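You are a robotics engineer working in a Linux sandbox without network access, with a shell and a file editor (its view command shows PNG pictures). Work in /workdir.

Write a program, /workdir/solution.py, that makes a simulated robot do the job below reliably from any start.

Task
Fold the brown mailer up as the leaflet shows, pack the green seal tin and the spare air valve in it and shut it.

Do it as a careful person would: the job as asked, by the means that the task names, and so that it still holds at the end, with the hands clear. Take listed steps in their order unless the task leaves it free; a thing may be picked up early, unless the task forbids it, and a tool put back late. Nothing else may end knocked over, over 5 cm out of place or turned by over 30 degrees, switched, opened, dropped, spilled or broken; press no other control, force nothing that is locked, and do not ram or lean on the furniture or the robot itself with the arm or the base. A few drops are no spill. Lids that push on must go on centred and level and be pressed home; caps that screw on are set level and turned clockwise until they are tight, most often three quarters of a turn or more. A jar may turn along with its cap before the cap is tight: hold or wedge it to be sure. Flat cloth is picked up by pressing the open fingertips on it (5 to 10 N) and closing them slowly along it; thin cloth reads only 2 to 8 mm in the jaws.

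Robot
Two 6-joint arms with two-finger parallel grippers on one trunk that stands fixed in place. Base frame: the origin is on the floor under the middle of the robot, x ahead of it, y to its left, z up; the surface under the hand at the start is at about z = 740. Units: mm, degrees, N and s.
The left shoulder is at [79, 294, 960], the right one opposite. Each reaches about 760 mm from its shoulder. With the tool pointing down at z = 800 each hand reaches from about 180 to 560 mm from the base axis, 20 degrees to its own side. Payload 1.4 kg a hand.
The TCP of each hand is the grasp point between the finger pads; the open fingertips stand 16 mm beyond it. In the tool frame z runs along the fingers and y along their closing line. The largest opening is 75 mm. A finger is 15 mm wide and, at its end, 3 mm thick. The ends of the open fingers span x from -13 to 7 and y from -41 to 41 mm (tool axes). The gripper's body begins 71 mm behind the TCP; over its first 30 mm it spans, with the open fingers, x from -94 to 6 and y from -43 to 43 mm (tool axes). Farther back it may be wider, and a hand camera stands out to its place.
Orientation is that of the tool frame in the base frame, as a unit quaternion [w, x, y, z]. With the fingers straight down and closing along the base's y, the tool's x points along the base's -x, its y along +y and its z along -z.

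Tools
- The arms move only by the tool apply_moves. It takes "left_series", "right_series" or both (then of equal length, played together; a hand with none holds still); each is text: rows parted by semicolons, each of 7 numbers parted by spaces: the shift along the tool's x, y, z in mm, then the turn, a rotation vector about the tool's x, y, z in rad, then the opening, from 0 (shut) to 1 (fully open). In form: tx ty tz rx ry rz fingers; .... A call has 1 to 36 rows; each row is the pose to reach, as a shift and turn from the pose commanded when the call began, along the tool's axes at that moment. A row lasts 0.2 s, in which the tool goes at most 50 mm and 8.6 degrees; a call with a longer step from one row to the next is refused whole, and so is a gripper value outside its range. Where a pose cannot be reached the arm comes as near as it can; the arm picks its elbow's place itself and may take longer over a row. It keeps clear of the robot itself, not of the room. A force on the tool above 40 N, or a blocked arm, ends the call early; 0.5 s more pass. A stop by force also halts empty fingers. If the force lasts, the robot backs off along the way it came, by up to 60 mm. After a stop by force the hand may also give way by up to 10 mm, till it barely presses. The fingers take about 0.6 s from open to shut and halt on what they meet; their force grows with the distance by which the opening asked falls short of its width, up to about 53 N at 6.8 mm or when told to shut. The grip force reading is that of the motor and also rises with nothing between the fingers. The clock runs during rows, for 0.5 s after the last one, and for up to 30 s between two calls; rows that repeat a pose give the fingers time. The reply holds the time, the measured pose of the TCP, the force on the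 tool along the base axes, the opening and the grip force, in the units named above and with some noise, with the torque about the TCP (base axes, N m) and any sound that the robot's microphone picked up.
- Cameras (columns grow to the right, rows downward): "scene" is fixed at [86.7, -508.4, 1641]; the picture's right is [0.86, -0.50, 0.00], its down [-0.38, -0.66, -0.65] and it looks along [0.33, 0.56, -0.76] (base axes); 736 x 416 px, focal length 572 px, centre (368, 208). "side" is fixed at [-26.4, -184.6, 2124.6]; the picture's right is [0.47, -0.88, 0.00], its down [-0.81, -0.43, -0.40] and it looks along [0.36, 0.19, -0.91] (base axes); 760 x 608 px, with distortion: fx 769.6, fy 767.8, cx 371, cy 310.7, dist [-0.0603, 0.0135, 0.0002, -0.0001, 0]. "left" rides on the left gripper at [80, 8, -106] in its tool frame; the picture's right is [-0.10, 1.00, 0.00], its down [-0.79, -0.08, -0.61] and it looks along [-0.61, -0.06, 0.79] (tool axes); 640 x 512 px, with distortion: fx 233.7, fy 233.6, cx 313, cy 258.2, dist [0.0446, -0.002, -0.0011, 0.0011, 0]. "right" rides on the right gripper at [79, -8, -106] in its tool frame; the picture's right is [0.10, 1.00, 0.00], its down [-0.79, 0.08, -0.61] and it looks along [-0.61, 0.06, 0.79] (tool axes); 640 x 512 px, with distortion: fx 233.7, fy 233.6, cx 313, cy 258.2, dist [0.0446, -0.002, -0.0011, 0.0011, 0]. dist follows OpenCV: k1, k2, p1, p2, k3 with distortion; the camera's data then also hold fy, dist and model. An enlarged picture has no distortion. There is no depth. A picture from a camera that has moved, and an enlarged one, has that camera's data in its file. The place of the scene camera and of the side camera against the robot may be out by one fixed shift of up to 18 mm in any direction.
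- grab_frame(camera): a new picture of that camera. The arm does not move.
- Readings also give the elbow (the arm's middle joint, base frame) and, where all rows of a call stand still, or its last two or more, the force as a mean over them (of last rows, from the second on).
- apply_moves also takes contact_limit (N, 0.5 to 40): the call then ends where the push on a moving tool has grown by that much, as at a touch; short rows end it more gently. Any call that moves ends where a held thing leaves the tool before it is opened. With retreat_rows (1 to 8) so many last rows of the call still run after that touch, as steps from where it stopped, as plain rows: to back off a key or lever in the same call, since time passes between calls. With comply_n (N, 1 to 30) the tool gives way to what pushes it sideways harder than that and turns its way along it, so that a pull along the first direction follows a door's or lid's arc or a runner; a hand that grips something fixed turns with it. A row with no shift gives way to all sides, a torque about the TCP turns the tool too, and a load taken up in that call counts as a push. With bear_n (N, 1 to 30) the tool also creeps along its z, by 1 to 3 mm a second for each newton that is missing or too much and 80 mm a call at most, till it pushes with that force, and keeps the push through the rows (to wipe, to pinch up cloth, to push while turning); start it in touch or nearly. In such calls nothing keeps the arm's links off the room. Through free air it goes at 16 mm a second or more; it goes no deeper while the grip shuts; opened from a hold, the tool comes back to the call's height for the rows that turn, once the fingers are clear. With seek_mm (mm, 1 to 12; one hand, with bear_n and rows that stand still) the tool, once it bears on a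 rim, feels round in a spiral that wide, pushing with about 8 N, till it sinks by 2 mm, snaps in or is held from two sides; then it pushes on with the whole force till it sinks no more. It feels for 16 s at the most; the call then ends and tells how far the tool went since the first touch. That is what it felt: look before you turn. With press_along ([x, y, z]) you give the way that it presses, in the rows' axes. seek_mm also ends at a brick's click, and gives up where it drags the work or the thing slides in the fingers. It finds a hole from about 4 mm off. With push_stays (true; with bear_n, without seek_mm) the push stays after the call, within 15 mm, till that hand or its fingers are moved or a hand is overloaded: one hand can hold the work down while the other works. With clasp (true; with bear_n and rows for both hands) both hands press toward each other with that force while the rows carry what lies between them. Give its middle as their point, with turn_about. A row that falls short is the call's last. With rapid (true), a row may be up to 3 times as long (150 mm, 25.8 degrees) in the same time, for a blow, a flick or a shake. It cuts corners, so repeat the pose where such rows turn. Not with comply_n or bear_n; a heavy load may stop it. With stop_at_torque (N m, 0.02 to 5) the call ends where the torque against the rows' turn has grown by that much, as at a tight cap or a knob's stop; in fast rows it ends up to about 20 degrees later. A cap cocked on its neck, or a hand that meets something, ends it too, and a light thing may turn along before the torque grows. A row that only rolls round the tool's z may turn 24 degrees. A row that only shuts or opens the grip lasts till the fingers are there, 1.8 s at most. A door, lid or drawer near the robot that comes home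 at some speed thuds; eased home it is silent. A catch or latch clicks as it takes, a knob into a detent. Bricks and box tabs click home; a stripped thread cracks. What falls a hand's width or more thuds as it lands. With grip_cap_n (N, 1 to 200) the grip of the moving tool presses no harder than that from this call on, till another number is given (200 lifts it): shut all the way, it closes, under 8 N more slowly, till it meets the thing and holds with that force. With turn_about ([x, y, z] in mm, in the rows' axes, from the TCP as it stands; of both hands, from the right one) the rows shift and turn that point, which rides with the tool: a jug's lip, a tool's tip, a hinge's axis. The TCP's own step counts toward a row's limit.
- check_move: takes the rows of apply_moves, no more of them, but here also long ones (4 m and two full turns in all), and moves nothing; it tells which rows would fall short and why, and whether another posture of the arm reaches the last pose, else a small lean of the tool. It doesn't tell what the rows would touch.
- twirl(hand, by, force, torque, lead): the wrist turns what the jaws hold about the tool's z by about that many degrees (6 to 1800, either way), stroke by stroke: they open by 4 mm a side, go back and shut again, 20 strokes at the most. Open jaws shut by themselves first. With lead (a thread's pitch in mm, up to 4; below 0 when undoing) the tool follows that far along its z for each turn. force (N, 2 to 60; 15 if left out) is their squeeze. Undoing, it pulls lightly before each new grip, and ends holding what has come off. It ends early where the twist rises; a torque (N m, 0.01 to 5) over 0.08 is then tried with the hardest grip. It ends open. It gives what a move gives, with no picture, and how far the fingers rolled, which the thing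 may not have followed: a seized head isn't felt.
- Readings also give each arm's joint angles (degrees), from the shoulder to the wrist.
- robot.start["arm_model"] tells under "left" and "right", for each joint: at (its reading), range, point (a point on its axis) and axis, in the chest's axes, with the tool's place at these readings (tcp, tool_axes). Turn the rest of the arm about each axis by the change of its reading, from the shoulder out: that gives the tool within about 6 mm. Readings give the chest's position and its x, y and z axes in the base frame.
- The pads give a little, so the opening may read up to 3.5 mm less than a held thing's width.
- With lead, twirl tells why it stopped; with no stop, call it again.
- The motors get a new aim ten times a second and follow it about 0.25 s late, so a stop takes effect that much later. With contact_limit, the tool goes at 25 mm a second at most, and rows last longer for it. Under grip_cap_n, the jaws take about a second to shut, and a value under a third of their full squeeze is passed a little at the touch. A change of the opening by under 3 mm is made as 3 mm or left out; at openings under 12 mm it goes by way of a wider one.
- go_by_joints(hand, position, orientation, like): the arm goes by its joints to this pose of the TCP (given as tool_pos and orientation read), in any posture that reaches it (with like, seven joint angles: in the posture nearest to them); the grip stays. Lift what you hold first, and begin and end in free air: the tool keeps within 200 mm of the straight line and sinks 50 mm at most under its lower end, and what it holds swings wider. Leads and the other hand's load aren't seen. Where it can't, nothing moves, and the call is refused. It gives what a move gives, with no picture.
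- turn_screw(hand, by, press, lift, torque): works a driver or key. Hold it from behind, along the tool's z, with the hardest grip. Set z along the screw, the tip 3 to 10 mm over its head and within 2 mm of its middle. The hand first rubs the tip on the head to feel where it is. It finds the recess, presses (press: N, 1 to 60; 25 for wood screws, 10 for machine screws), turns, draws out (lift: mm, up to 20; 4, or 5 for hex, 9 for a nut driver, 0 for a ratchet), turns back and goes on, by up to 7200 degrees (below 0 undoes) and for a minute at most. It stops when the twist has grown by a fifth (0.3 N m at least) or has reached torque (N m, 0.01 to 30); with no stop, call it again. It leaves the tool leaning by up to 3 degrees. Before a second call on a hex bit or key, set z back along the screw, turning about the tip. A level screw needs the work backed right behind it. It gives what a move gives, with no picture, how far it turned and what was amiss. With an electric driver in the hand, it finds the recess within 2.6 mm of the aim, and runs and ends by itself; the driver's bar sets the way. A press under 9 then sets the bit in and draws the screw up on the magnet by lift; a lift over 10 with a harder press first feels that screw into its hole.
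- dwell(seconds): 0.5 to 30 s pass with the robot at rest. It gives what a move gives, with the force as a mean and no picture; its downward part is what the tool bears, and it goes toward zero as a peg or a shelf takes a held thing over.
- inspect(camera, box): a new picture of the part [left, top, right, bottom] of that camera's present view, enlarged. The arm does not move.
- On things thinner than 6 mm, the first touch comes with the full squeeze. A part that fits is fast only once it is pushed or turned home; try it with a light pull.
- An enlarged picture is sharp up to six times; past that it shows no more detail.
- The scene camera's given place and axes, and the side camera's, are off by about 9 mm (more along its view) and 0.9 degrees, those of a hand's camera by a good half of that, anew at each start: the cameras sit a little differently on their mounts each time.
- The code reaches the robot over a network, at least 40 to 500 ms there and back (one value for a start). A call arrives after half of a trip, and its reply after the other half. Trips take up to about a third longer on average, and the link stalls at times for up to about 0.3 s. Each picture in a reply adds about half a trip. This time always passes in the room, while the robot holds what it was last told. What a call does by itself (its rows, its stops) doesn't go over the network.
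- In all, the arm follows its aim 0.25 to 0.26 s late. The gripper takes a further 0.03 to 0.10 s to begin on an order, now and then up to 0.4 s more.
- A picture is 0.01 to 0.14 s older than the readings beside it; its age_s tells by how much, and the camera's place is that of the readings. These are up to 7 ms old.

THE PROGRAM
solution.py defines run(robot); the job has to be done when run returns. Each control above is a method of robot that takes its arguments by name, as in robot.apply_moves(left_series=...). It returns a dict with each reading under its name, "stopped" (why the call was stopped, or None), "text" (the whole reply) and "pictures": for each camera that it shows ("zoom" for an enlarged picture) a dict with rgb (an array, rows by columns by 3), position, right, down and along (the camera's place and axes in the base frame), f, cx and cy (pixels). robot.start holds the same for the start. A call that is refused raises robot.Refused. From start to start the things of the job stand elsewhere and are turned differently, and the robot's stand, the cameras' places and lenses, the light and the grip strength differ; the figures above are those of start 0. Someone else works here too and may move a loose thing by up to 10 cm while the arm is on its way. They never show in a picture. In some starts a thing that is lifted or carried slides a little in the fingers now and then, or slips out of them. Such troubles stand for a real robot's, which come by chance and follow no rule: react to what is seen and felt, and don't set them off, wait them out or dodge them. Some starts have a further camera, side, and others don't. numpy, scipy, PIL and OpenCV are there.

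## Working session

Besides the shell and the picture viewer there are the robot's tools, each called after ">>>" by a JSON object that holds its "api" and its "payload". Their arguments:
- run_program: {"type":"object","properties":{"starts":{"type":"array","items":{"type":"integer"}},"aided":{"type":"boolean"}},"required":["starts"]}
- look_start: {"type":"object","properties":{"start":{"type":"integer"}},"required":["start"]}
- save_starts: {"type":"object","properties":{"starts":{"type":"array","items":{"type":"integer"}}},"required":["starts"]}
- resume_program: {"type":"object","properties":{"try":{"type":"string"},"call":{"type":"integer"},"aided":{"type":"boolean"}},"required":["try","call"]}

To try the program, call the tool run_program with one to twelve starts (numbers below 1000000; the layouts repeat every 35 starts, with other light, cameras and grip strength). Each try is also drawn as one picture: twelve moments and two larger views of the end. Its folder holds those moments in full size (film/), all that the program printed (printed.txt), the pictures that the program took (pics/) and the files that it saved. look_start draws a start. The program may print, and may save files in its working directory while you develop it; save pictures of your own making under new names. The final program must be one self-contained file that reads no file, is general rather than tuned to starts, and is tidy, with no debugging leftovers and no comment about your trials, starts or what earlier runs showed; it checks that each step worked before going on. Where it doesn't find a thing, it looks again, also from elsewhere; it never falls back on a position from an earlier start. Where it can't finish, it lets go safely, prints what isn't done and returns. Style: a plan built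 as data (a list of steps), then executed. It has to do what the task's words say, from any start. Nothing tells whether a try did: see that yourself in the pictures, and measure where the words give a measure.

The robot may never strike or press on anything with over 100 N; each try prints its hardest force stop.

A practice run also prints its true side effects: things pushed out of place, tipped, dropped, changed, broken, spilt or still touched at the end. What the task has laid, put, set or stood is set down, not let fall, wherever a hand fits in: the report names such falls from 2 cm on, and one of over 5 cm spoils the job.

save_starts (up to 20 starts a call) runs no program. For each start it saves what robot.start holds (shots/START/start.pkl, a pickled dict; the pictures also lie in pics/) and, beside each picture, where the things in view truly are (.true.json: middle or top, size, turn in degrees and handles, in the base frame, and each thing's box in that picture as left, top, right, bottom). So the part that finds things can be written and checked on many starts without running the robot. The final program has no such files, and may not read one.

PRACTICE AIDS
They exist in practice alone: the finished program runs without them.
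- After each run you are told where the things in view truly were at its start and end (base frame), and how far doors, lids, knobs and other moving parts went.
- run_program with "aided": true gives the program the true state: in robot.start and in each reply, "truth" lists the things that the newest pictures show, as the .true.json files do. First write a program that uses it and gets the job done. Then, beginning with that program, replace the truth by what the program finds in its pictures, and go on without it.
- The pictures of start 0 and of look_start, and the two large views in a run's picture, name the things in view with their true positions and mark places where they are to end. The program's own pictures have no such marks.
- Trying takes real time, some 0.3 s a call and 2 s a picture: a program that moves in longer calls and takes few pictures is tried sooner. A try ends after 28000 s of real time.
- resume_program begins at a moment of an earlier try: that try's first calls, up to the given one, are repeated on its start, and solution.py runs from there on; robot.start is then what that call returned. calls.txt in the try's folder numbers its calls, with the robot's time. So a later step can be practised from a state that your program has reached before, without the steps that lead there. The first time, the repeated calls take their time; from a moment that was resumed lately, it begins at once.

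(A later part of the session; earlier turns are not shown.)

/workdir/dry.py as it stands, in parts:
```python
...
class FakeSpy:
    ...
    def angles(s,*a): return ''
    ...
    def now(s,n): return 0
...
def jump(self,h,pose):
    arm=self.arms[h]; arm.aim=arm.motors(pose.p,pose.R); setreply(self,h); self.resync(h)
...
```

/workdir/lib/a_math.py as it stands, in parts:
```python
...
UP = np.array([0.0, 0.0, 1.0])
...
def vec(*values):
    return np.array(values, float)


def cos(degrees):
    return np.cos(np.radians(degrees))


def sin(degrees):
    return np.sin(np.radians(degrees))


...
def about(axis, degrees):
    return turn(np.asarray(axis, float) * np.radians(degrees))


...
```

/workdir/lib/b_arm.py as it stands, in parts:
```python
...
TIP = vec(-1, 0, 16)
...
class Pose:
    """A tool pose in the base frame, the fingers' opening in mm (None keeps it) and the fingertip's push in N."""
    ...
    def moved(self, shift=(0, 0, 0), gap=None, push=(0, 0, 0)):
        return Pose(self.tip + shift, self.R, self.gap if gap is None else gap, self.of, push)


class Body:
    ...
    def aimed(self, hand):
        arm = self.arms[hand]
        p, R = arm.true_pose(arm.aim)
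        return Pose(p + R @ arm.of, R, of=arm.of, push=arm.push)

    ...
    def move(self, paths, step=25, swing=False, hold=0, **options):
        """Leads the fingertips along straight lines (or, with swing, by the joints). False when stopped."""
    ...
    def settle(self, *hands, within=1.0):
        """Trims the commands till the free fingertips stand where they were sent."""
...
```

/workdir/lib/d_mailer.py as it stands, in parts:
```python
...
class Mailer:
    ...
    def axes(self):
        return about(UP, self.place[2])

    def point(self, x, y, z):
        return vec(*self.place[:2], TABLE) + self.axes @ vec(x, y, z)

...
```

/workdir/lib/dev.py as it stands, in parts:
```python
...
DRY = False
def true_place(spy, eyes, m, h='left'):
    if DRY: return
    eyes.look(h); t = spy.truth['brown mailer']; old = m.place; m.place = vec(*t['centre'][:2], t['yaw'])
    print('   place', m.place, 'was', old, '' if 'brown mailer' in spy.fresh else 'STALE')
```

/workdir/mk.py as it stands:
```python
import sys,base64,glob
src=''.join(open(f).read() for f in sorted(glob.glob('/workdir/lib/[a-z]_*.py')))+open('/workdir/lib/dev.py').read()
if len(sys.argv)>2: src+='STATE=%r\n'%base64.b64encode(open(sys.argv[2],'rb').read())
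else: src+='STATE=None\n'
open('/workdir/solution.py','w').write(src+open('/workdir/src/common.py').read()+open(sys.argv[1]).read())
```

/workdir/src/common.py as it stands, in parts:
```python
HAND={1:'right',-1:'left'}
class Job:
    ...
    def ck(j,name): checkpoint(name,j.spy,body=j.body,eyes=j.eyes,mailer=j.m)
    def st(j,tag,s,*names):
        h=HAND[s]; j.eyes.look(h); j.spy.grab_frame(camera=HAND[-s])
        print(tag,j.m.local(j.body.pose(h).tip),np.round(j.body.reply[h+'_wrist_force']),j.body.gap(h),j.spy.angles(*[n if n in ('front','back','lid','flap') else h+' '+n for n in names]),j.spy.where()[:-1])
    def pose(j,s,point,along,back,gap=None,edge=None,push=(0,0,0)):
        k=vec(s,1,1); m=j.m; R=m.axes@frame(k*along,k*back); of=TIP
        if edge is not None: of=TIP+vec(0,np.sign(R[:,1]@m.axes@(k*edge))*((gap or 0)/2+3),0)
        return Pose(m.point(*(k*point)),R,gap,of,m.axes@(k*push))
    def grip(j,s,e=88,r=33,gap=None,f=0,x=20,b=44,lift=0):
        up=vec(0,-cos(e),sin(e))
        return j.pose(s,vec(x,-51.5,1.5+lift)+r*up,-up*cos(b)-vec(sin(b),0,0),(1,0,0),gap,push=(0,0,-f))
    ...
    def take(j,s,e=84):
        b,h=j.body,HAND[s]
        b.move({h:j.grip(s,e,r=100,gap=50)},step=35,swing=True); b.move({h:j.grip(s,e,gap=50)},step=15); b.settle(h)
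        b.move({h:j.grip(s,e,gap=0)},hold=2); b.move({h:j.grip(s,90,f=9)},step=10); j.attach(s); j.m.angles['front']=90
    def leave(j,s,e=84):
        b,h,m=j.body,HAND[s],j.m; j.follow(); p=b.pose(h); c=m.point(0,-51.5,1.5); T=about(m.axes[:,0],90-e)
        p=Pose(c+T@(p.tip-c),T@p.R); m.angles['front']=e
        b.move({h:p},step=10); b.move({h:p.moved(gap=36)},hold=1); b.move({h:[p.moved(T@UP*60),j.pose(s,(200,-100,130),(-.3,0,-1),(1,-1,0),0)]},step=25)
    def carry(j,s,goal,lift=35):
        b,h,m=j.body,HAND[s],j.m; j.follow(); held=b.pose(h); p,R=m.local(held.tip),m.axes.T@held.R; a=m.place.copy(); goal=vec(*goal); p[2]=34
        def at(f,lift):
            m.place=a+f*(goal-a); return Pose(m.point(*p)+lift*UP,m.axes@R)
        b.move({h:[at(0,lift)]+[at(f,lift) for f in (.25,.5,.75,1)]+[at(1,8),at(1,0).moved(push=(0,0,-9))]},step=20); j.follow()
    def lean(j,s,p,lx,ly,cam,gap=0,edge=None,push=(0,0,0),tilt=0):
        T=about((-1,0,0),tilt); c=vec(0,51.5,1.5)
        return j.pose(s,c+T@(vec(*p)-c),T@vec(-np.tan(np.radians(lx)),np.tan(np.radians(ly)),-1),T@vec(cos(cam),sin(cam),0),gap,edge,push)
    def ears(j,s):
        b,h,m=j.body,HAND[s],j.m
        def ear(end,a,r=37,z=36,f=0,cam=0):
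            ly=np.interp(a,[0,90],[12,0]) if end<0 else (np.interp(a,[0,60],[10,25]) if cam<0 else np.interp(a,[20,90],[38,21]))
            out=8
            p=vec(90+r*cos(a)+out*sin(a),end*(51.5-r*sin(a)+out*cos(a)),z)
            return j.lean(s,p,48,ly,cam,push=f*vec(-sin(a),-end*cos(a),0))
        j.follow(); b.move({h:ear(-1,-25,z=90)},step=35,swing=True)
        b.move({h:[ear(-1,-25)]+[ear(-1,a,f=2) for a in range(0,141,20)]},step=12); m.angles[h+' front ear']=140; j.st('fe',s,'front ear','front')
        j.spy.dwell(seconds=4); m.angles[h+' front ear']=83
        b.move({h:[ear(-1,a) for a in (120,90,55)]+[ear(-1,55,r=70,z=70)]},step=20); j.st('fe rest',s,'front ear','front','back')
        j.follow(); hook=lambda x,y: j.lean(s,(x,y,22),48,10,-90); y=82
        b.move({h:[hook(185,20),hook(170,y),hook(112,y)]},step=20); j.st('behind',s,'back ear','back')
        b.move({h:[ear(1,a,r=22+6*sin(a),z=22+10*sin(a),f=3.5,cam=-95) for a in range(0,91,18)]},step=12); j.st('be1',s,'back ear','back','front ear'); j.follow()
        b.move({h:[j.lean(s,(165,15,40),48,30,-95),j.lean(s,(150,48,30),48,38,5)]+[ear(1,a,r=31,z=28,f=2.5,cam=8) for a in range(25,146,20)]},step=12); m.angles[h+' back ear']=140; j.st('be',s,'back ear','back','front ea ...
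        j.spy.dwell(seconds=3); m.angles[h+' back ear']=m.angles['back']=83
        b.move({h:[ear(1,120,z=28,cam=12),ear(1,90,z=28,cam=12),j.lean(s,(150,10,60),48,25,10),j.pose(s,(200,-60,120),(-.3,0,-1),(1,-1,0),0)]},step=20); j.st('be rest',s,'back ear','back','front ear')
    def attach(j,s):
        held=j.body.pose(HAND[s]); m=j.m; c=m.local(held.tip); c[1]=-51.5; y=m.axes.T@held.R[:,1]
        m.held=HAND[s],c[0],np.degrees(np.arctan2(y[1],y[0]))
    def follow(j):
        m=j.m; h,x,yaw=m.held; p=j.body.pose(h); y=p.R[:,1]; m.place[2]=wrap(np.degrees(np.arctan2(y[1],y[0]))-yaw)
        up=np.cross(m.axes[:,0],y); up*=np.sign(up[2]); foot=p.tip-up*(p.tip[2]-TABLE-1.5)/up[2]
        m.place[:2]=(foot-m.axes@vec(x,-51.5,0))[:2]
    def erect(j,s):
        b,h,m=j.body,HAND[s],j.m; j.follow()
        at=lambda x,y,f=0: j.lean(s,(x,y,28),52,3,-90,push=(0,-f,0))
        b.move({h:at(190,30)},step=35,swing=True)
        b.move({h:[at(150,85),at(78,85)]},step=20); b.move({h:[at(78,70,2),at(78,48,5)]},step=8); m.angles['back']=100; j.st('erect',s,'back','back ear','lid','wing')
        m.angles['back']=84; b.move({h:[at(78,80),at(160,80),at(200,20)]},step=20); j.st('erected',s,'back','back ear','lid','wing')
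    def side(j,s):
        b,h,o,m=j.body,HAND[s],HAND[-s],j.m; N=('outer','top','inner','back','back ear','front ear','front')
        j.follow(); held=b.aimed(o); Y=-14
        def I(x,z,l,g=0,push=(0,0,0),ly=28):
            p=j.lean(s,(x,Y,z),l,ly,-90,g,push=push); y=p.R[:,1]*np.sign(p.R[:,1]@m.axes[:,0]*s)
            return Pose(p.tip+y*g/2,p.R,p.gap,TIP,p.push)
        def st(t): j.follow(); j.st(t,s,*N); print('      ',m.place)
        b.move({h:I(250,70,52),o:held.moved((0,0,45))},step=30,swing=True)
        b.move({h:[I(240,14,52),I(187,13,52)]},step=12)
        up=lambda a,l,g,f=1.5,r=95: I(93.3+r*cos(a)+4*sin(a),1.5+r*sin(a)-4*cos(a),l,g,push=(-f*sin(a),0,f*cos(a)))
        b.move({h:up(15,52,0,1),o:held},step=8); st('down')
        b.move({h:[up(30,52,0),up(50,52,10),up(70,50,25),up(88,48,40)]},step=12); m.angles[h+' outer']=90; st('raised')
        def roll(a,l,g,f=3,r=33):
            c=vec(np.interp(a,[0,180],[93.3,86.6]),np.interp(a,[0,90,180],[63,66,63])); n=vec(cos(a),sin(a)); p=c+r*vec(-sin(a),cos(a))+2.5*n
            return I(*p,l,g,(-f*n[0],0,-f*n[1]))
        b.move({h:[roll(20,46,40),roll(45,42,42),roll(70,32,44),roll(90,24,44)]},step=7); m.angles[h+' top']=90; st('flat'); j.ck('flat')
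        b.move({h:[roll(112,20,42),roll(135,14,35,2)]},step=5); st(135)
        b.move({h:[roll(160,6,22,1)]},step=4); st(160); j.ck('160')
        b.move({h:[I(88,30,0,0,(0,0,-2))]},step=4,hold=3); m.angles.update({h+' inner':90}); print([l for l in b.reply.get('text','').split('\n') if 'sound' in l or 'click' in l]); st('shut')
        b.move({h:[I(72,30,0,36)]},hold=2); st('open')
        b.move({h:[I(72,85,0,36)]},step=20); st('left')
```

```bash
cd /workdir && head -12 runs/054_start17/printed.txt; grep -n "" runs/054_start17/calls.txt | sed -n '150,158p'; ls runs/054_start17/pics/*.png | xargs -n1 basename | tail -22 | tr '\n' ' '
```

```text
over [ 24.8 105.7  31.5] [-4. 10. 28.] 0.0 back=138 lid=1 front=1 [497.0, -71.0, 776.0] -171.
[ 14.3 105.8   2.1]
standing [  25.8 -252.5  150.4] [ 1.  1. -3.] 0.0 back=76 front=0 lid=0 [509.0, -45.0, 792.0] -173.
CHECKPOINT standing call 74
[ 504.3   -6.3 -173. ]
down [ 43.8 -50.3  34.6] [-0. -0.  5.] 2.2 back=69 front=89 [505.0, -7.0, 742.0] -173.
   place [ 505.   -7. -173.] was [ 504.3   -6.3 -173. ] 
   place [446. -63. -90.] was [441.  -62.  -89.6] 
CHECKPOINT turned call 86
fe [-67.5 -24.8  35.5] [ 6. -1. -1.] 0.0 LFE=139 front=90 [446.0, -63.0, 742.0] -90.
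fe rest [-136.4    4.6   70.8] [-0. -0. -4.] 0.0 LFE=81 front=90 back=70 [446.0, -63.0, 741.0] -90.
behind [-111.7   82.3   22.7] [-7.  1.  4.] 0.0 LBE=0 back=70 [446.0, -63.0, 741.0] -90.
150:150 278.6 s grab_frame
151:151 279.0 s grab_frame
152:152 280.5 s apply_moves
153:153 283.5 s apply_moves
154:154 285.5 s apply_moves
155:155 285.8 s grab_frame
156:156 286.3 s grab_frame
157:157 289.5 s apply_moves
158:158 289.8 s grab_frame
176_right.png 177_left.png 181_right.png 182_left.png 185_right.png 186_left.png 190_right.png 191_left.png 193_right.png 194_left.png 197_right.png 198_left.png 200_right.png 201_left.png 203_right.png 204_left.png 206_right.png 207_left.png 209_right.png 210_left.png 212_right.png 213_left.png 
```

```bash
cd /workdir && python3 - <<'E'
s=open('src/common.py').read()
s=s.replace("m.angles['back']=84; b.move({h:[at(78,80),at(160,80),at(200,20)]},step=20); j.st('erected',s,'back','back ear','lid','wing')",
"m.angles['back']=84; b.move({h:at(78,60)},step=1.2); j.st('slow',s,'back'); b.move({h:at(78,72)},step=2); j.st('slow',s,'back'); b.move({h:[at(78,85),at(165,85),at(200,20)]},step=20); j.st('erected',s,'back','back ear','lid','wing')")
a=s.index("        b.move({h:I(250,70,52),o:held.moved"); b=s.index("        def roll(a,l,g")
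s=s[:a]+'''        up=lambda a,l,g,f=1.5,r=95: I(93.3+r*cos(a)+4*sin(a),1.5+r*sin(a)-4*cos(a),l,g,push=(-f*sin(a),0,f*cos(a)))
        def tilted(e):
            c=m.point(0,-51.5,1.5); T=about(m.axes[:,0],90-e); return Pose(c+T@(held.tip-c),T@held.R,push=held.push)
        b.move({h:I(250,70,52),o:held.moved((0,0,45))},step=30,swing=True)
        b.move({h:[I(240,14,52),I(200,13,52)]},step=12)
        b.move({h:I(200,38,52),o:held},step=8); st('prefold'); b.move({h:[I(215,15,52),I(250,20,52),I(240,80,52)]},step=15); st('prefolded')
        j.erect(s); j.ck('ready')
        b.move({h:I(245,50,52),o:tilted(80)},step=20,swing=True); b.move({h:[I(235,9,52),I(187,12,52)]},step=10); j.st('scoop',s,*N)
        b.move({h:[up(15,52,0),up(30,52,0),up(50,52,10),up(70,50,25),up(88,48,40)]},step=10); m.angles[h+' outer']=90; j.st('raised',s,*N); b.move({o:held},step=3); st('upright')
'''+s[b:]
open('src/common.py','w').write(s)
E
cat > src/x14.py <<'E'
def run(robot):
    j=Job(robot); b,m=j.body,j.m
    if DRY:
        m.angles.update({'back':70,'front':88,'right front ear':80,'right back ear':80,'left front ear':80}); b.jump('left',j.grip(-1)); j.attach(-1)
    j.side(1)
E
python3 mk.py src/x14.py runs/054_start17/ck_ears.pkl && python3 dry.py 445 -25 -90
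```

```text
  DRY erect 709 rpanel -1 carriage-right wing; rlid -1 carriage-right wing row 7
  DRY erect 709 rlid -1 finger-right wing row 0; rpanel -1 carriage-right wing
  DRY erect 710 rlid -1 carriage-right wing row 4; rpanel -1 carriage-right wing
  DRY erect 710 rlid -1 carriage-right wing row 6; rpanel -1 carriage-right wing
  DRY side 730 rpanel -0 carriage-right inner
dry time 39.0
```

>>> {"api": "resume_program", "payload": {"try": "054_start17", "call": 143, "aided": true}}

```text
start 17: the program ran to its end; ended at 325 s after 50 calls; force stops 0; side effects: parcel front is still touched; picture: runs/055_start17/film.png
truly, at the start (base frame, mm): brown mailer middle [478.0, 32.0, 741.0], turned -171.0 degrees; green seal tin middle [373.0, 213.0, 748.0], turned -3.0 degrees; brown mailer inside top [479.0, 28.0, 743.0], turned -171.0 degrees; spare air valve middle [382.0, -257.0, 749.0], turned 108.0 degrees; brown mailer right front ear middle [355.0, 95.0, 741.0], turned to -0.0 degrees (shut 90.0, open 0.0); brown mailer right lid wing middle [400.0, -144.0, 741.0], turned to 0.0 degrees (shut 90.0, open 0.0); brown mailer right back ear middle [379.0, -64.0, 741.0], turned to 0.0 degrees (shut 90.0, open 0.0); brown mailer front wall middle [466.0, 113.0, 741.0], turned to 0.0 degrees (shut 90.0, open 0.0); brown mailer right inner wall middle [290.0, 3.0, 741.0], turned to -0.0 degrees (shut 90.0, open 0.0); brown mailer right wall top middle [322.0, 8.0, 741.0], turned to -0.0 degrees (shut 90.0, open 0.0); brown mailer right outer wall middle [356.0, 13.0, 741.0], turned to -0.0 degrees (shut 90.0, open 0.0); brown mailer lid middle [503.0, -128.0, 741.0], turned to -0.0 degrees (shut 90.0, open 0.0); brown mailer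 back wall middle [491.0, -49.0, 741.0], turned to -0.0 degrees (shut 90.0, open 0.0); brown mailer tuck flap middle [515.0, -204.0, 741.0], turned to -0.0 degrees (shut 90.0, open 0.0); brown mailer left front ear middle [577.0, 129.0, 741.0], turned to -0.0 degrees (shut 90.0, open 0.0); brown mailer left outer wall middle [601.0, 51.0, 741.0], turned to -0.0 degrees (shut 90.0, open 0.0)
truly, at the end (base frame, mm): brown mailer middle [448.0, -22.0, 741.0], turned -91.0 degrees; green seal tin middle [372.0, 214.0, 748.0], turned -4.0 degrees; brown mailer inside top [452.0, -22.0, 743.0], turned -91.0 degrees; spare air valve middle [401.0, -304.0, 749.0], turned 93.0 degrees; brown mailer front wall middle [397.0, -21.0, 772.0], turned to 91.1 degrees (shut 90.0, open 0.0); brown mailer left front ear middle [420.0, 76.0, 770.0], turned to 71.6 degrees (shut 90.0, open 0.0); brown mailer right front ear middle [412.0, -127.0, 770.0], turned to 46.2 degrees (shut 90.0, open 0.0); brown mailer right back ear middle [485.0, -118.0, 775.0], turned to 74.4 degrees (shut 90.0, open 0.0); brown mailer right lid wing middle [528.0, -127.0, 848.0], turned to -1.3 degrees (shut 90.0, open 0.0); brown mailer right outer wall middle [446.0, -146.0, 742.0], turned to 0.3 degrees (shut 90.0, open 0.0); brown mailer left back ear middle [488.0, 73.0, 775.0], turned to 75.2 degrees (shut 90.0, open 0.0); brown mailer left outer wall middle [450.0, 102.0, 742.0], turned to 0.0 degrees (shut 90.0, open 0.0); brown mailer back wall middle [508.0, -23.0, 771.0], turned to 74.7 degrees (shut 90.0, open 0.0); brown mailer right wall top middle [446.0, -180.0, 742.0], turned to 0.8 degrees (shut 90.0, open 0.0); brown mailer lid middle [529.0, -23.0, 848.0], turned to -0.4 degrees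 (shut 90.0, open 0.0); brown mailer left wall top middle [450.0, 136.0, 742.0], turned to 0.0 degrees (shut 90.0, open 0.0)
truly, parts that move: brown mailer right front ear turns from 90 (shut) to 0 (open) degrees: -0 at the start, -0.1 to 133.5 on the way, 46.2 at the end; brown mailer right lid wing turns from 90 (shut) to 0 (open) degrees: 0 at the start, -8.8 to 0.9 on the way, -1.3 at the end; brown mailer right back ear turns from 90 (shut) to 0 (open) degrees: 0 at the start, -0.8 to 129.4 on the way, 74.4 at the end; brown mailer front wall turns from 90 (shut) to 0 (open) degrees: 0 at the start, 0 to 92.8 on the way, 91.1 at the end; brown mailer right inner wall turns from 90 (shut) to 0 (open) degrees: -0 at the start, -0.1 to 12.6 on the way, 0.9 at the end; brown mailer right wall top turns from 90 (shut) to 0 (open) degrees: -0 at the start, -0.1 to 14 on the way, 0.8 at the end; brown mailer right outer wall turns from 90 (shut) to 0 (open) degrees: -0 at the start, -3.6 to 8.6 on the way, 0.3 at the end; brown mailer lid turns from 90 (shut) to 0 (open) degrees: -0 at the start, -2.2 to 1.7 on the way, -0.4 at the end
prefold [203.9 -15.1  34.8] [-0. -1. -5.] 0.0 RO=9 RT=14 RI=13 back=69 RBE=74 RFE=78 front=92 [444.0, -20.0, 741.0] -91.
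       [439.6 -18.2 -90.6]
prefolded [242.1 -14.7  80.6] [ 4. -3. -3.] 0.0 RO=-0 RT=1 RI=1 back=69 RBE=74 RFE=78 front=92 [444.0, -20.0, 741.0] -91.
       [440.  -18.3 -90.4]
erect [84.3 55.5 26.3] [13. -9. -0.] 0.0 back=93 RBE=75 lid=-2 RW=-9 [443.0, -17.0, 741.0] -90.
slow [85.8 62.8 24.8] [-10.  -4.   2.] 0.0 back=85 [444.0, -17.0, 741.0] -89.
slow [85.2 74.6 22.6] [-11.  -3.   1.] 0.0 back=79 [444.0, -17.0, 742.0] -89.
erected [200.3  20.9  27.4] [ 7. -3. -4.] 0.0 back=75 RBE=74 lid=-0 RW=-1? [445.0, -17.0, 741.0] -89.
CHECKPOINT ready call 165
scoop [189.2 -15.9  13.4] [ 4. -2. -4.] 0.0 RO=0 RT=1 RI=1 back=75 RBE=74 RFE=78 front=82 [445.0, -17.0, 742.0] -90.
raised [113.7 -16.9  82.8] [ 6. -2. -4.] 40.0 RO=0 RT=1 RI=1 back=75 RBE=74 RFE=78 front=82 [445.0, -17.0, 742.0] -90.
upright [113.7 -20.3  82.6] [ 2. -0. -4.] 40.0 RO=0 RT=1 RI=1 back=75 RBE=74 RFE=78 front=91 [448.0, -22.0, 741.0] -91.
       [444.6 -18.7 -90.3]
flat [ 77.4 -11.5  59.5] [-4. -2.  3.] 42.8 RO=0 RT=1 RI=1 back=75 RBE=74 RFE=70 front=91 [448.0, -22.0, 741.0] -91.
       [443.8 -18.6 -90.4]
CHECKPOINT flat call 178
135 [85.2 -6.2 40.7] [-1. -2.  6.] 34.8 RO=0 RT=1 RI=1 back=75 RBE=74 RFE=55 front=91 [448.0, -22.0, 741.0] -91.
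       [443.9 -18.4 -90.3]
160 [86.2 -8.  34.4] [-5. -2.  3.] 21.6 RO=0 RT=1 RI=1 back=75 RBE=74 RFE=48 front=91 [448.0, -22.0, 741.0] -91.
       [443.8 -18.5 -90.2]
CHECKPOINT 160 call 184
[]
shut [ 89.9 -13.4  28.9] [-4. -3.  2.] 0.0 RO=0 RT=1 RI=1 back=75 RBE=74 RFE=59 front=91 [448.0, -22.0, 741.0] -91.
       [443.8 -18.5 -90.2]
open [ 92.7 -14.4  29. ] [ 2.  1. -3.] 36.0 RO=0 RT=1 RI=1 back=75 RBE=74 RFE=23 front=91 [448.0, -22.0, 741.0] -91.
       [443.8 -18.5 -90.2]
left [90.4 -8.6 88.5] [ 0.  1. -4.] 36.0 RO=0 RT=1 RI=1? back=75 RBE=74 RFE=46 front=91 [448.0, -22.0, 741.0] -91.
       [443.7 -18.5 -90.3]
```

```bash
cd /workdir && python3 - <<'E'
s=open('src/common.py').read()
s=s.replace("48,10,-90); y=82","48,10,-90); y=92")
a=s.index("    def erect(j,s):")
s=s[:a]+'''    def I(j,s,x,z,l,g=0,push=(0,0,0),ly=28,Y=-14):
        p=j.lean(s,(x,Y,z),l,ly,-90,g,push=push); y=p.R[:,1]*np.sign(p.R[:,1]@j.m.axes[:,0]*s)
        return Pose(p.tip+y*g/2,p.R,p.gap,TIP,p.push)
    def roll(j,s,a,l,g,f=3,r=33):
        c=vec(np.interp(a,[0,180],[93.3,86.6]),np.interp(a,[0,90,180],[63,66,63])); n=vec(cos(a),sin(a)); p=c+r*vec(-sin(a),cos(a))+2.5*n
        return j.I(s,*p,l,g,(-f*n[0],0,-f*n[1]))
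    def raise_side(j,s,tilt=80):
        b,h,o,m=j.body,HAND[s],HAND[-s],j.m; j.follow(); held=b.aimed(o)
        I=lambda *a,**k: j.I(s,*a,**k); roll=lambda *a: j.roll(s,*a)
        up=lambda a,l,g,f=1.5,r=92: I(93.3+r*cos(a)+4*sin(a),1.5+r*sin(a)-4*cos(a),l,g,push=(-f*sin(a),0,f*cos(a)))
        def tilted(e):
            c=m.point(0,-51.5,1.5); T=about(m.axes[:,0],90-e); return Pose(c+T@(held.tip-c),T@held.R,push=held.push)
        b.move({h:I(250,70,52),o:held.moved((0,0,45))},step=30,swing=True)
        b.move({h:[I(240,14,52),I(183,13,52)]},step=12)
        b.move({h:up(15,52,0,1),o:tilted(tilt)},step=8); j.st('down',s,*N)
        b.move({h:[up(30,52,0),up(50,52,10),up(70,50,25),up(88,48,40)]},step=10); m.angles[h+' outer']=90; j.st('raised',s,*N); b.move({o:held},step=3); j.follow()
        b.move({h:[roll(20,46,40),roll(45,42,42),roll(70,32,44),roll(95,24,44)]},step=7); m.angles[h+' top']=90; j.st('flat',s,*N); j.follow()
    def eargrip(j,s,w,e,gap=None,out=0,f=0,d=22,hh=28):
        T=about((1,0,0),w-90)@about(UP,90-e); c=vec(90,51.5,1.5); along=vec(0,sin(42),-cos(42))
        return j.pose(s,c+T@(vec(0,-d,hh)-out*along),T@along,T@vec(0,-1,0),gap,push=(0,0,-f))
    def finish_side(j,s):
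        b,h,m=j.body,HAND[s],j.m; I=lambda *a,**k: j.I(s,*a,**k); roll=lambda *a: j.roll(s,*a)
        def go(p,**k):
            for _ in range(3):
                ok=b.move({h:p},**k); t=[l for l in b.reply.get('text','').split('\\n') if 'sound' in l.lower() or 'click' in l or 'heard' in l]
                if t: print('   ',t)
                if ok: break
        go([roll(112,20,42),roll(135,14,35,2)],step=5); j.st(135,s,*N)
        go([roll(160,6,22,1)],step=4); j.st(160,s,*N)
        go([I(88,30,0,0,(0,0,-2))],step=4,hold=3); m.angles.update({h+' inner':90}); j.st('shut',s,*N)
        go([I(72,30,0,36)],hold=2); j.st('open',s,*N)
N=('outer','top','inner','back','back ear','front ear','front')
'''
open('src/common.py','w').write(s)
E
cat > src/x19.py <<'E'
def run(robot):
    j=Job(robot); b,m,spy=j.body,j.m,j.spy
    if DRY:
        m.angles.update(back=60,front=88); b.jump('right',j.grip(1,x=42,b=24,r=35))
    j.attach(1); j.carry(1,(440,-70,-90),30); true_place(spy,j.eyes,m); j.attach(1)
    j.ears(-1); j.carry(1,(440,-35,-90),20)
    j.leave(1,80); true_place(spy,j.eyes,m); j.take(-1,80); true_place(spy,j.eyes,m,'right'); j.attach(-1)
    j.ears(1); m.angles['back']=68; j.ck('ears'); j.raise_side(1); j.ck('flat')
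    j.leave(-1,88); true_place(spy,j.eyes,m); j.st('free',-1,*N); w=spy.now('back') or 68; e=78
    b.move({'left':j.eargrip(-1,w,e,40,out=80)},step=35,swing=True); b.move({'left':j.eargrip(-1,w,e,40)},step=12); b.settle('left'); j.st('around',-1,*N)
    b.move({'left':j.eargrip(-1,w,e,0)},hold=3); j.ck('ear')
    b.move({'left':[j.eargrip(-1,w,e,f=5),j.eargrip(-1,92,88,f=8)]},step=3); m.angles['back']=90; j.st('erect',1,*N)
    j.finish_side(1); j.ck('locked')
E
python3 mk.py src/x19.py runs/044_start17/ck_turned.pkl && python3 dry.py 445 -25 -90
```

```text
  DRY ears 693 lpanel 3 carriage-left wing; llid 3 carriage-left wing row 21
  DRY ears 694 llid 5 carriage-left wing row 1
  DRY ears 695 hands 23 finger-carriage row 34/35
  DRY ears 694 rlid 1 carriage-right wing row 7; rpanel 1 carriage-right wing
  DRY raise_side 721 rpanel -0 carriage-right inner
  DRY run 746 llid -1 carriage-left wing row 6; lpanel -1 carriage-left wing
  DRY run 747 llid -1 finger-left wing row 1; lpanel -1 body-left wing
  DRY run 748 llid -1 finger-left wing row 1
  DRY go 729 rlid 3 finger-right wing row 1; rpanel 5 carriage-right wing
  DRY go 729 rlid 6 finger-right wing row 1
  DRY go 729 rlid 6 finger-right wing row 0
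  DRY go 729 rlid 6 finger-lid row 0
dry time 105.60000000000001
```

```bash
cd /workdir && sed -i 's/f=0,d=22,hh=28/f=0,d=25,hh=32/; s/along=vec(0,sin(42),-cos(42))/along=vec(0,sin(48),-cos(48))/; s/ly=28,Y=-14/ly=30,Y=-16/' src/common.py && python3 mk.py src/x19.py runs/044_start17/ck_turned.pkl && python3 dry.py 445 -25 -90 | tail -7
```

```text
  DRY ears 695 hands 23 finger-carriage row 34/35
  DRY ears 694 rlid 1 carriage-right wing row 7; rpanel 1 carriage-right wing
  DRY raise_side 721 rpanel -1 carriage-right inner
  DRY run 746 lpanel 2 carriage-left wing; llid 1 finger-left wing row 6
  DRY run 747 llid 2 finger-left wing row 1; lpanel 2 carriage-left wing
  DRY run 748 llid 2 finger-left wing row 1
dry time 105.80000000000001
```

>>> {"api": "resume_program", "payload": {"try": "044_start17", "call": 88, "aided": true}}

```text
start 17: the program ran to its end; ended at 325 s after 100 calls; force stops 0; side effects: parcel left back ear is still touched; parcel right inner is still touched; picture: runs/056_start17/film.png
truly, at the start (base frame, mm): brown mailer middle [478.0, 32.0, 741.0], turned -171.0 degrees; green seal tin middle [373.0, 213.0, 748.0], turned -3.0 degrees; brown mailer inside top [479.0, 28.0, 743.0], turned -171.0 degrees; spare air valve middle [382.0, -257.0, 749.0], turned 108.0 degrees; brown mailer right front ear middle [355.0, 95.0, 741.0], turned to -0.0 degrees (shut 90.0, open 0.0); brown mailer right lid wing middle [400.0, -144.0, 741.0], turned to 0.0 degrees (shut 90.0, open 0.0); brown mailer right back ear middle [379.0, -64.0, 741.0], turned to 0.0 degrees (shut 90.0, open 0.0); brown mailer front wall middle [466.0, 113.0, 741.0], turned to 0.0 degrees (shut 90.0, open 0.0); brown mailer right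 inner wall middle [290.0, 3.0, 741.0], turned to -0.0 degrees (shut 90.0, open 0.0); brown mailer right wall top middle [322.0, 8.0, 741.0], turned to -0.0 degrees (shut 90.0, open 0.0); brown mailer right outer wall middle [356.0, 13.0, 741.0], turned to -0.0 degrees (shut 90.0, open 0.0); brown mailer lid middle [503.0, -128.0, 741.0], turned to -0.0 degrees (shut 90.0, open 0.0); brown mailer back wall middle [491.0, -49.0, 741.0], turned to -0.0 degrees (shut 90.0, open 0.0); brown mailer tuck flap middle [515.0, -204.0, 741.0], turned to -0.0 degrees (shut 90.0, open 0.0); brown mailer left front ear middle [577.0, 129.0, 741.0], turned to -0.0 degrees (shut 90.0, open 0.0); brown mailer left outer wall middle [601.0, 51.0, 741.0], turned to -0.0 degrees (shut 90.0, open 0.0)
truly, at the end (base frame, mm): brown mailer middle [436.0, -37.0, 741.0], turned -90.0 degrees; green seal tin middle [373.0, 213.0, 748.0], turned -3.0 degrees; brown mailer inside top [440.0, -37.0, 743.0], turned -90.0 degrees; spare air valve middle [377.0, -266.0, 749.0], turned 105.0 degrees; brown mailer right front ear middle [403.0, -127.0, 773.0], turned to 89.7 degrees (shut 90.0, open 0.0); brown mailer left back ear middle [465.0, 54.0, 770.0], turned to 87.9 degrees (shut 90.0, open 0.0); brown mailer right outer wall middle [436.0, -130.0, 772.0], turned to 90.2 degrees (shut 90.0, open 0.0); brown mailer right inner wall middle [436.0, -115.0, 776.0], turned to 95.4 degrees (shut 90.0, open 0.0); brown mailer right wall top middle [436.0, -126.0, 804.0], turned to 68.7 degrees (shut 90.0, open 0.0); brown mailer left front ear middle [403.0, 61.0, 773.0], turned to 70.7 degrees (shut 90.0, open 0.0); brown mailer left outer wall middle [437.0, 87.0, 742.0], turned to 0.0 degrees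 (shut 90.0, open 0.0); brown mailer right back ear middle [464.0, -127.0, 770.0], turned to 89.7 degrees (shut 90.0, open 0.0); brown mailer left lid wing middle [486.0, 67.0, 852.0], turned to 1.2 degrees (shut 90.0, open 0.0); brown mailer left wall top middle [437.0, 121.0, 742.0], turned to 1.0 degrees (shut 90.0, open 0.0); brown mailer front wall middle [381.0, -36.0, 771.0], turned to 82.9 degrees (shut 90.0, open 0.0); brown mailer back wall middle [487.0, -37.0, 772.0], turned to 91.3 degrees (shut 90.0, open 0.0)
truly, parts that move: brown mailer right front ear turns from 90 (shut) to 0 (open) degrees: -0 at the start, -1.1 to 138.5 on the way, 89.7 at the end; brown mailer right lid wing turns from 90 (shut) to 0 (open) degrees: 0 at the start, 0 to 0.2 on the way, 0.2 at the end; brown mailer right back ear turns from 90 (shut) to 0 (open) degrees: 0 at the start, -0.7 to 130.7 on the way, 89.7 at the end; brown mailer front wall turns from 90 (shut) to 0 (open) degrees: 0 at the start, 0 to 92.5 on the way, 82.9 at the end; brown mailer right inner wall turns from 90 (shut) to 0 (open) degrees: -0 at the start, -0.1 to 106.3 on the way, 95.4 at the end; brown mailer right wall top turns from 90 (shut) to 0 (open) degrees: -0 at the start, -0 to 74.9 on the way, 68.7 at the end; brown mailer right outer wall turns from 90 (shut) to 0 (open) degrees: -0 at the start, -0 to 90.4 on the way, 90.2 at the end; brown mailer lid turns from 90 (shut) to 0 (open) degrees: -0 at the start, -0.5 to -0 on the way, -0.5 at the end
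ront=91 [435.0, -69.0, 742.0] -89.
fe rest [-136.6    4.9   70.8] [-1. -2. -5.] 0.0 LFE=82 front=91 back=60 [435.0, -69.0, 742.0] -89.
behind [-111.8   91.7   22.9] [-8.  1.  4.] 0.0 LBE=0 back=60 [435.0, -69.0, 742.0] -89.
be1 [-94.9  21.3  34.4] [ 6. -1. -4.] 0.0 LBE=87 back=77 LFE=82 [435.0, -69.0, 742.0] -89.
be [-66.2  33.8  34.6] [-5.  3.  3.] 0.0 LBE=132 back=68 LFE=82 [435.0, -69.0, 742.0] -89.
be rest [-199.6  -56.9  119.7] [-6.  2. -1.] 0.0 LBE=132? back=68 LFE=71 [435.0, -69.0, 742.0] -89.
   place [440. -41. -91.] was [435.4 -39.5 -90.6] 
   place [445. -41. -91.] was [440. -41. -91.] 
fe [ 69.7 -27.9  33. ] [ 6. -1. -3.] 0.0 RFE=138 front=89 [445.0, -40.0, 741.0] -91.
fe rest [138.3   2.4  69. ] [-5.  2.  0.] 0.0 RFE=81 front=90 back=68 [445.0, -40.0, 741.0] -91.
behind [114.   86.7  17.9] [10. -1. -3.] 0.0 RBE=0 back=68 [445.0, -40.0, 741.0] -91.
be1 [95.6 16.9 31.2] [ 5. -2. -5.] 0.0 RBE=87 back=78 RFE=81 [441.0, -41.0, 741.0] -93.
be [67.7 33.4 30.5] [-5. -2.  4.] 0.0 RBE=130 back=68 RFE=81 [441.0, -41.0, 741.0] -92.
be rest [200.3 -59.3 119. ] [-6.  0.  0.] 0.0 RBE=75 back=68 RFE=78 [441.0, -41.0, 741.0] -92.
CHECKPOINT ears call 146
down [183.3 -18.6  19.8] [ 4. -3. -5.] 0.0 RO=11 RT=14 RI=7 back=68 RBE=75 RFE=78 front=84 [430.0, -32.0, 742.0] -91.
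raised [113.3 -19.4  76.5] [ 5. -3. -3.] 40.4 RO=77 RT=12 RI=5 back=68 RBE=84 RFE=87 front=84 [430.0, -32.0, 742.0] -91.
flat [ 78.3 -19.7  52.4] [-6. -2.  6.] 43.6 RO=90 RT=59 RI=43 back=68 RBE=94 RFE=90 front=92 [438.0, -39.0, 741.0] -91.
CHECKPOINT flat call 158
   place [436. -36. -90.] was [433.1 -38.7 -90.4] 
free [-196.5 -100.2  135.4] [-2.  1. -2.] 0.0 LO=-0? LT=1 LI=1 back=68 LBE=76? LFE=71 front=83 [436.0, -36.0, 741.0] -90.
around [-95.1  41.6  40. ] [-2.  0.  1.] 40.0 LO=-0 LT=1 LI=1? back=68 LBE=76 LFE=71 front=83 [436.0, -36.0, 741.0] -90.
CHECKPOINT ear call 173
erect [ 84.2 -23.8  49.9] [-3. -2.  3.] 43.6 RO=86 RT=69 RI=40 back=69? RBE=89 RFE=89 front=83 [436.0, -37.0, 741.0] -90.
135 [ 82.9 -18.7  34.9] [-3. -1.  4.] 34.8 RO=88 RT=74 RI=65 back=69? RBE=89 RFE=89 front=83 [436.0, -37.0, 741.0] -90.
160 [ 87.9 -17.5  30. ] [-4. -2.  4.] 22.4 RO=89 RT=75 RI=86 back=91 RBE=89 RFE=89 front=83 [436.0, -37.0, 741.0] -90.
shut [ 89.5 -18.   28.9] [-5. -7. 10.] 12.4 RO=90 RT=69 RI=106 back=91 RBE=90 RFE=90 front=83 [436.0, -37.0, 741.0] -90.
open [ 95.4 -20.1  26.7] [ 3.  3. -4.] 35.6 RO=90 RT=69 RI=95 back=91 RBE=90 RFE=90 front=83 [436.0, -37.0, 741.0] -90.
CHECKPOINT locked call 188
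```

```bash
cd /workdir; ls; ls lib src runs | head -120; wc -l lib/*.py src/common.py
```

```text
calib.py
clear.py
dry.py
fingerfit.py
fingerfit2.py
fit2.py
geo.py
lib
mk.py
pics
plan.py
rect.py
runs
sh.py
sheet.py
shots
solution.py
src
start0
summ.py
top.py
v
lib:
a_math.py
b_arm.py
c_view.py
d_mailer.py
dev.py
e_eyes.py

runs:
003_start1
004_start21
005_start23
006_start1
007_start2
008_start2
009_start2
010_start2
011_start2
012_start2
013_start2
014_start2
015_start2
016_start2
017_start1
018_start16
018_start2
019_start1
019_start16
020_start1
020_start16
020_start2
021_start2
021_start5
022_start5
023_start5
024_start3
024_start5
025_start5
026_start3
026_start5
027_start2
027_start3
027_start5
028_start5
029_start5
030_start5
031_start5
032_start17
033_start17
034_start17
035_start5
036_start5
037_start5
038_start5
039_start5
040_start17
041_start17
042_start17
043_start17
044_start17
045_start17
046_start17
047_start17
048_start17
049_start17
050_start17
051_start17
052_start17
053_start17
054_start17
055_start17
056_start17

src:
base0.py
common.py
e1.py
e2.py
e3.py
e4.py
e5.py
e6.py
kin.py
x1.py
x10.py
x11.py
x12.py
x13.py
x14.py
x15.py
x16.py
x17.py
x18.py
x19.py
x2.py
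x3.py
x4.py
x5.py
x6.py
x7.py
x8.py
x9.py
   51 lib/a_math.py
  235 lib/b_arm.py
   99 lib/c_view.py
  113 lib/d_mailer.py
   84 lib/dev.py
   65 lib/e_eyes.py
   88 src/common.py
  735 total
```

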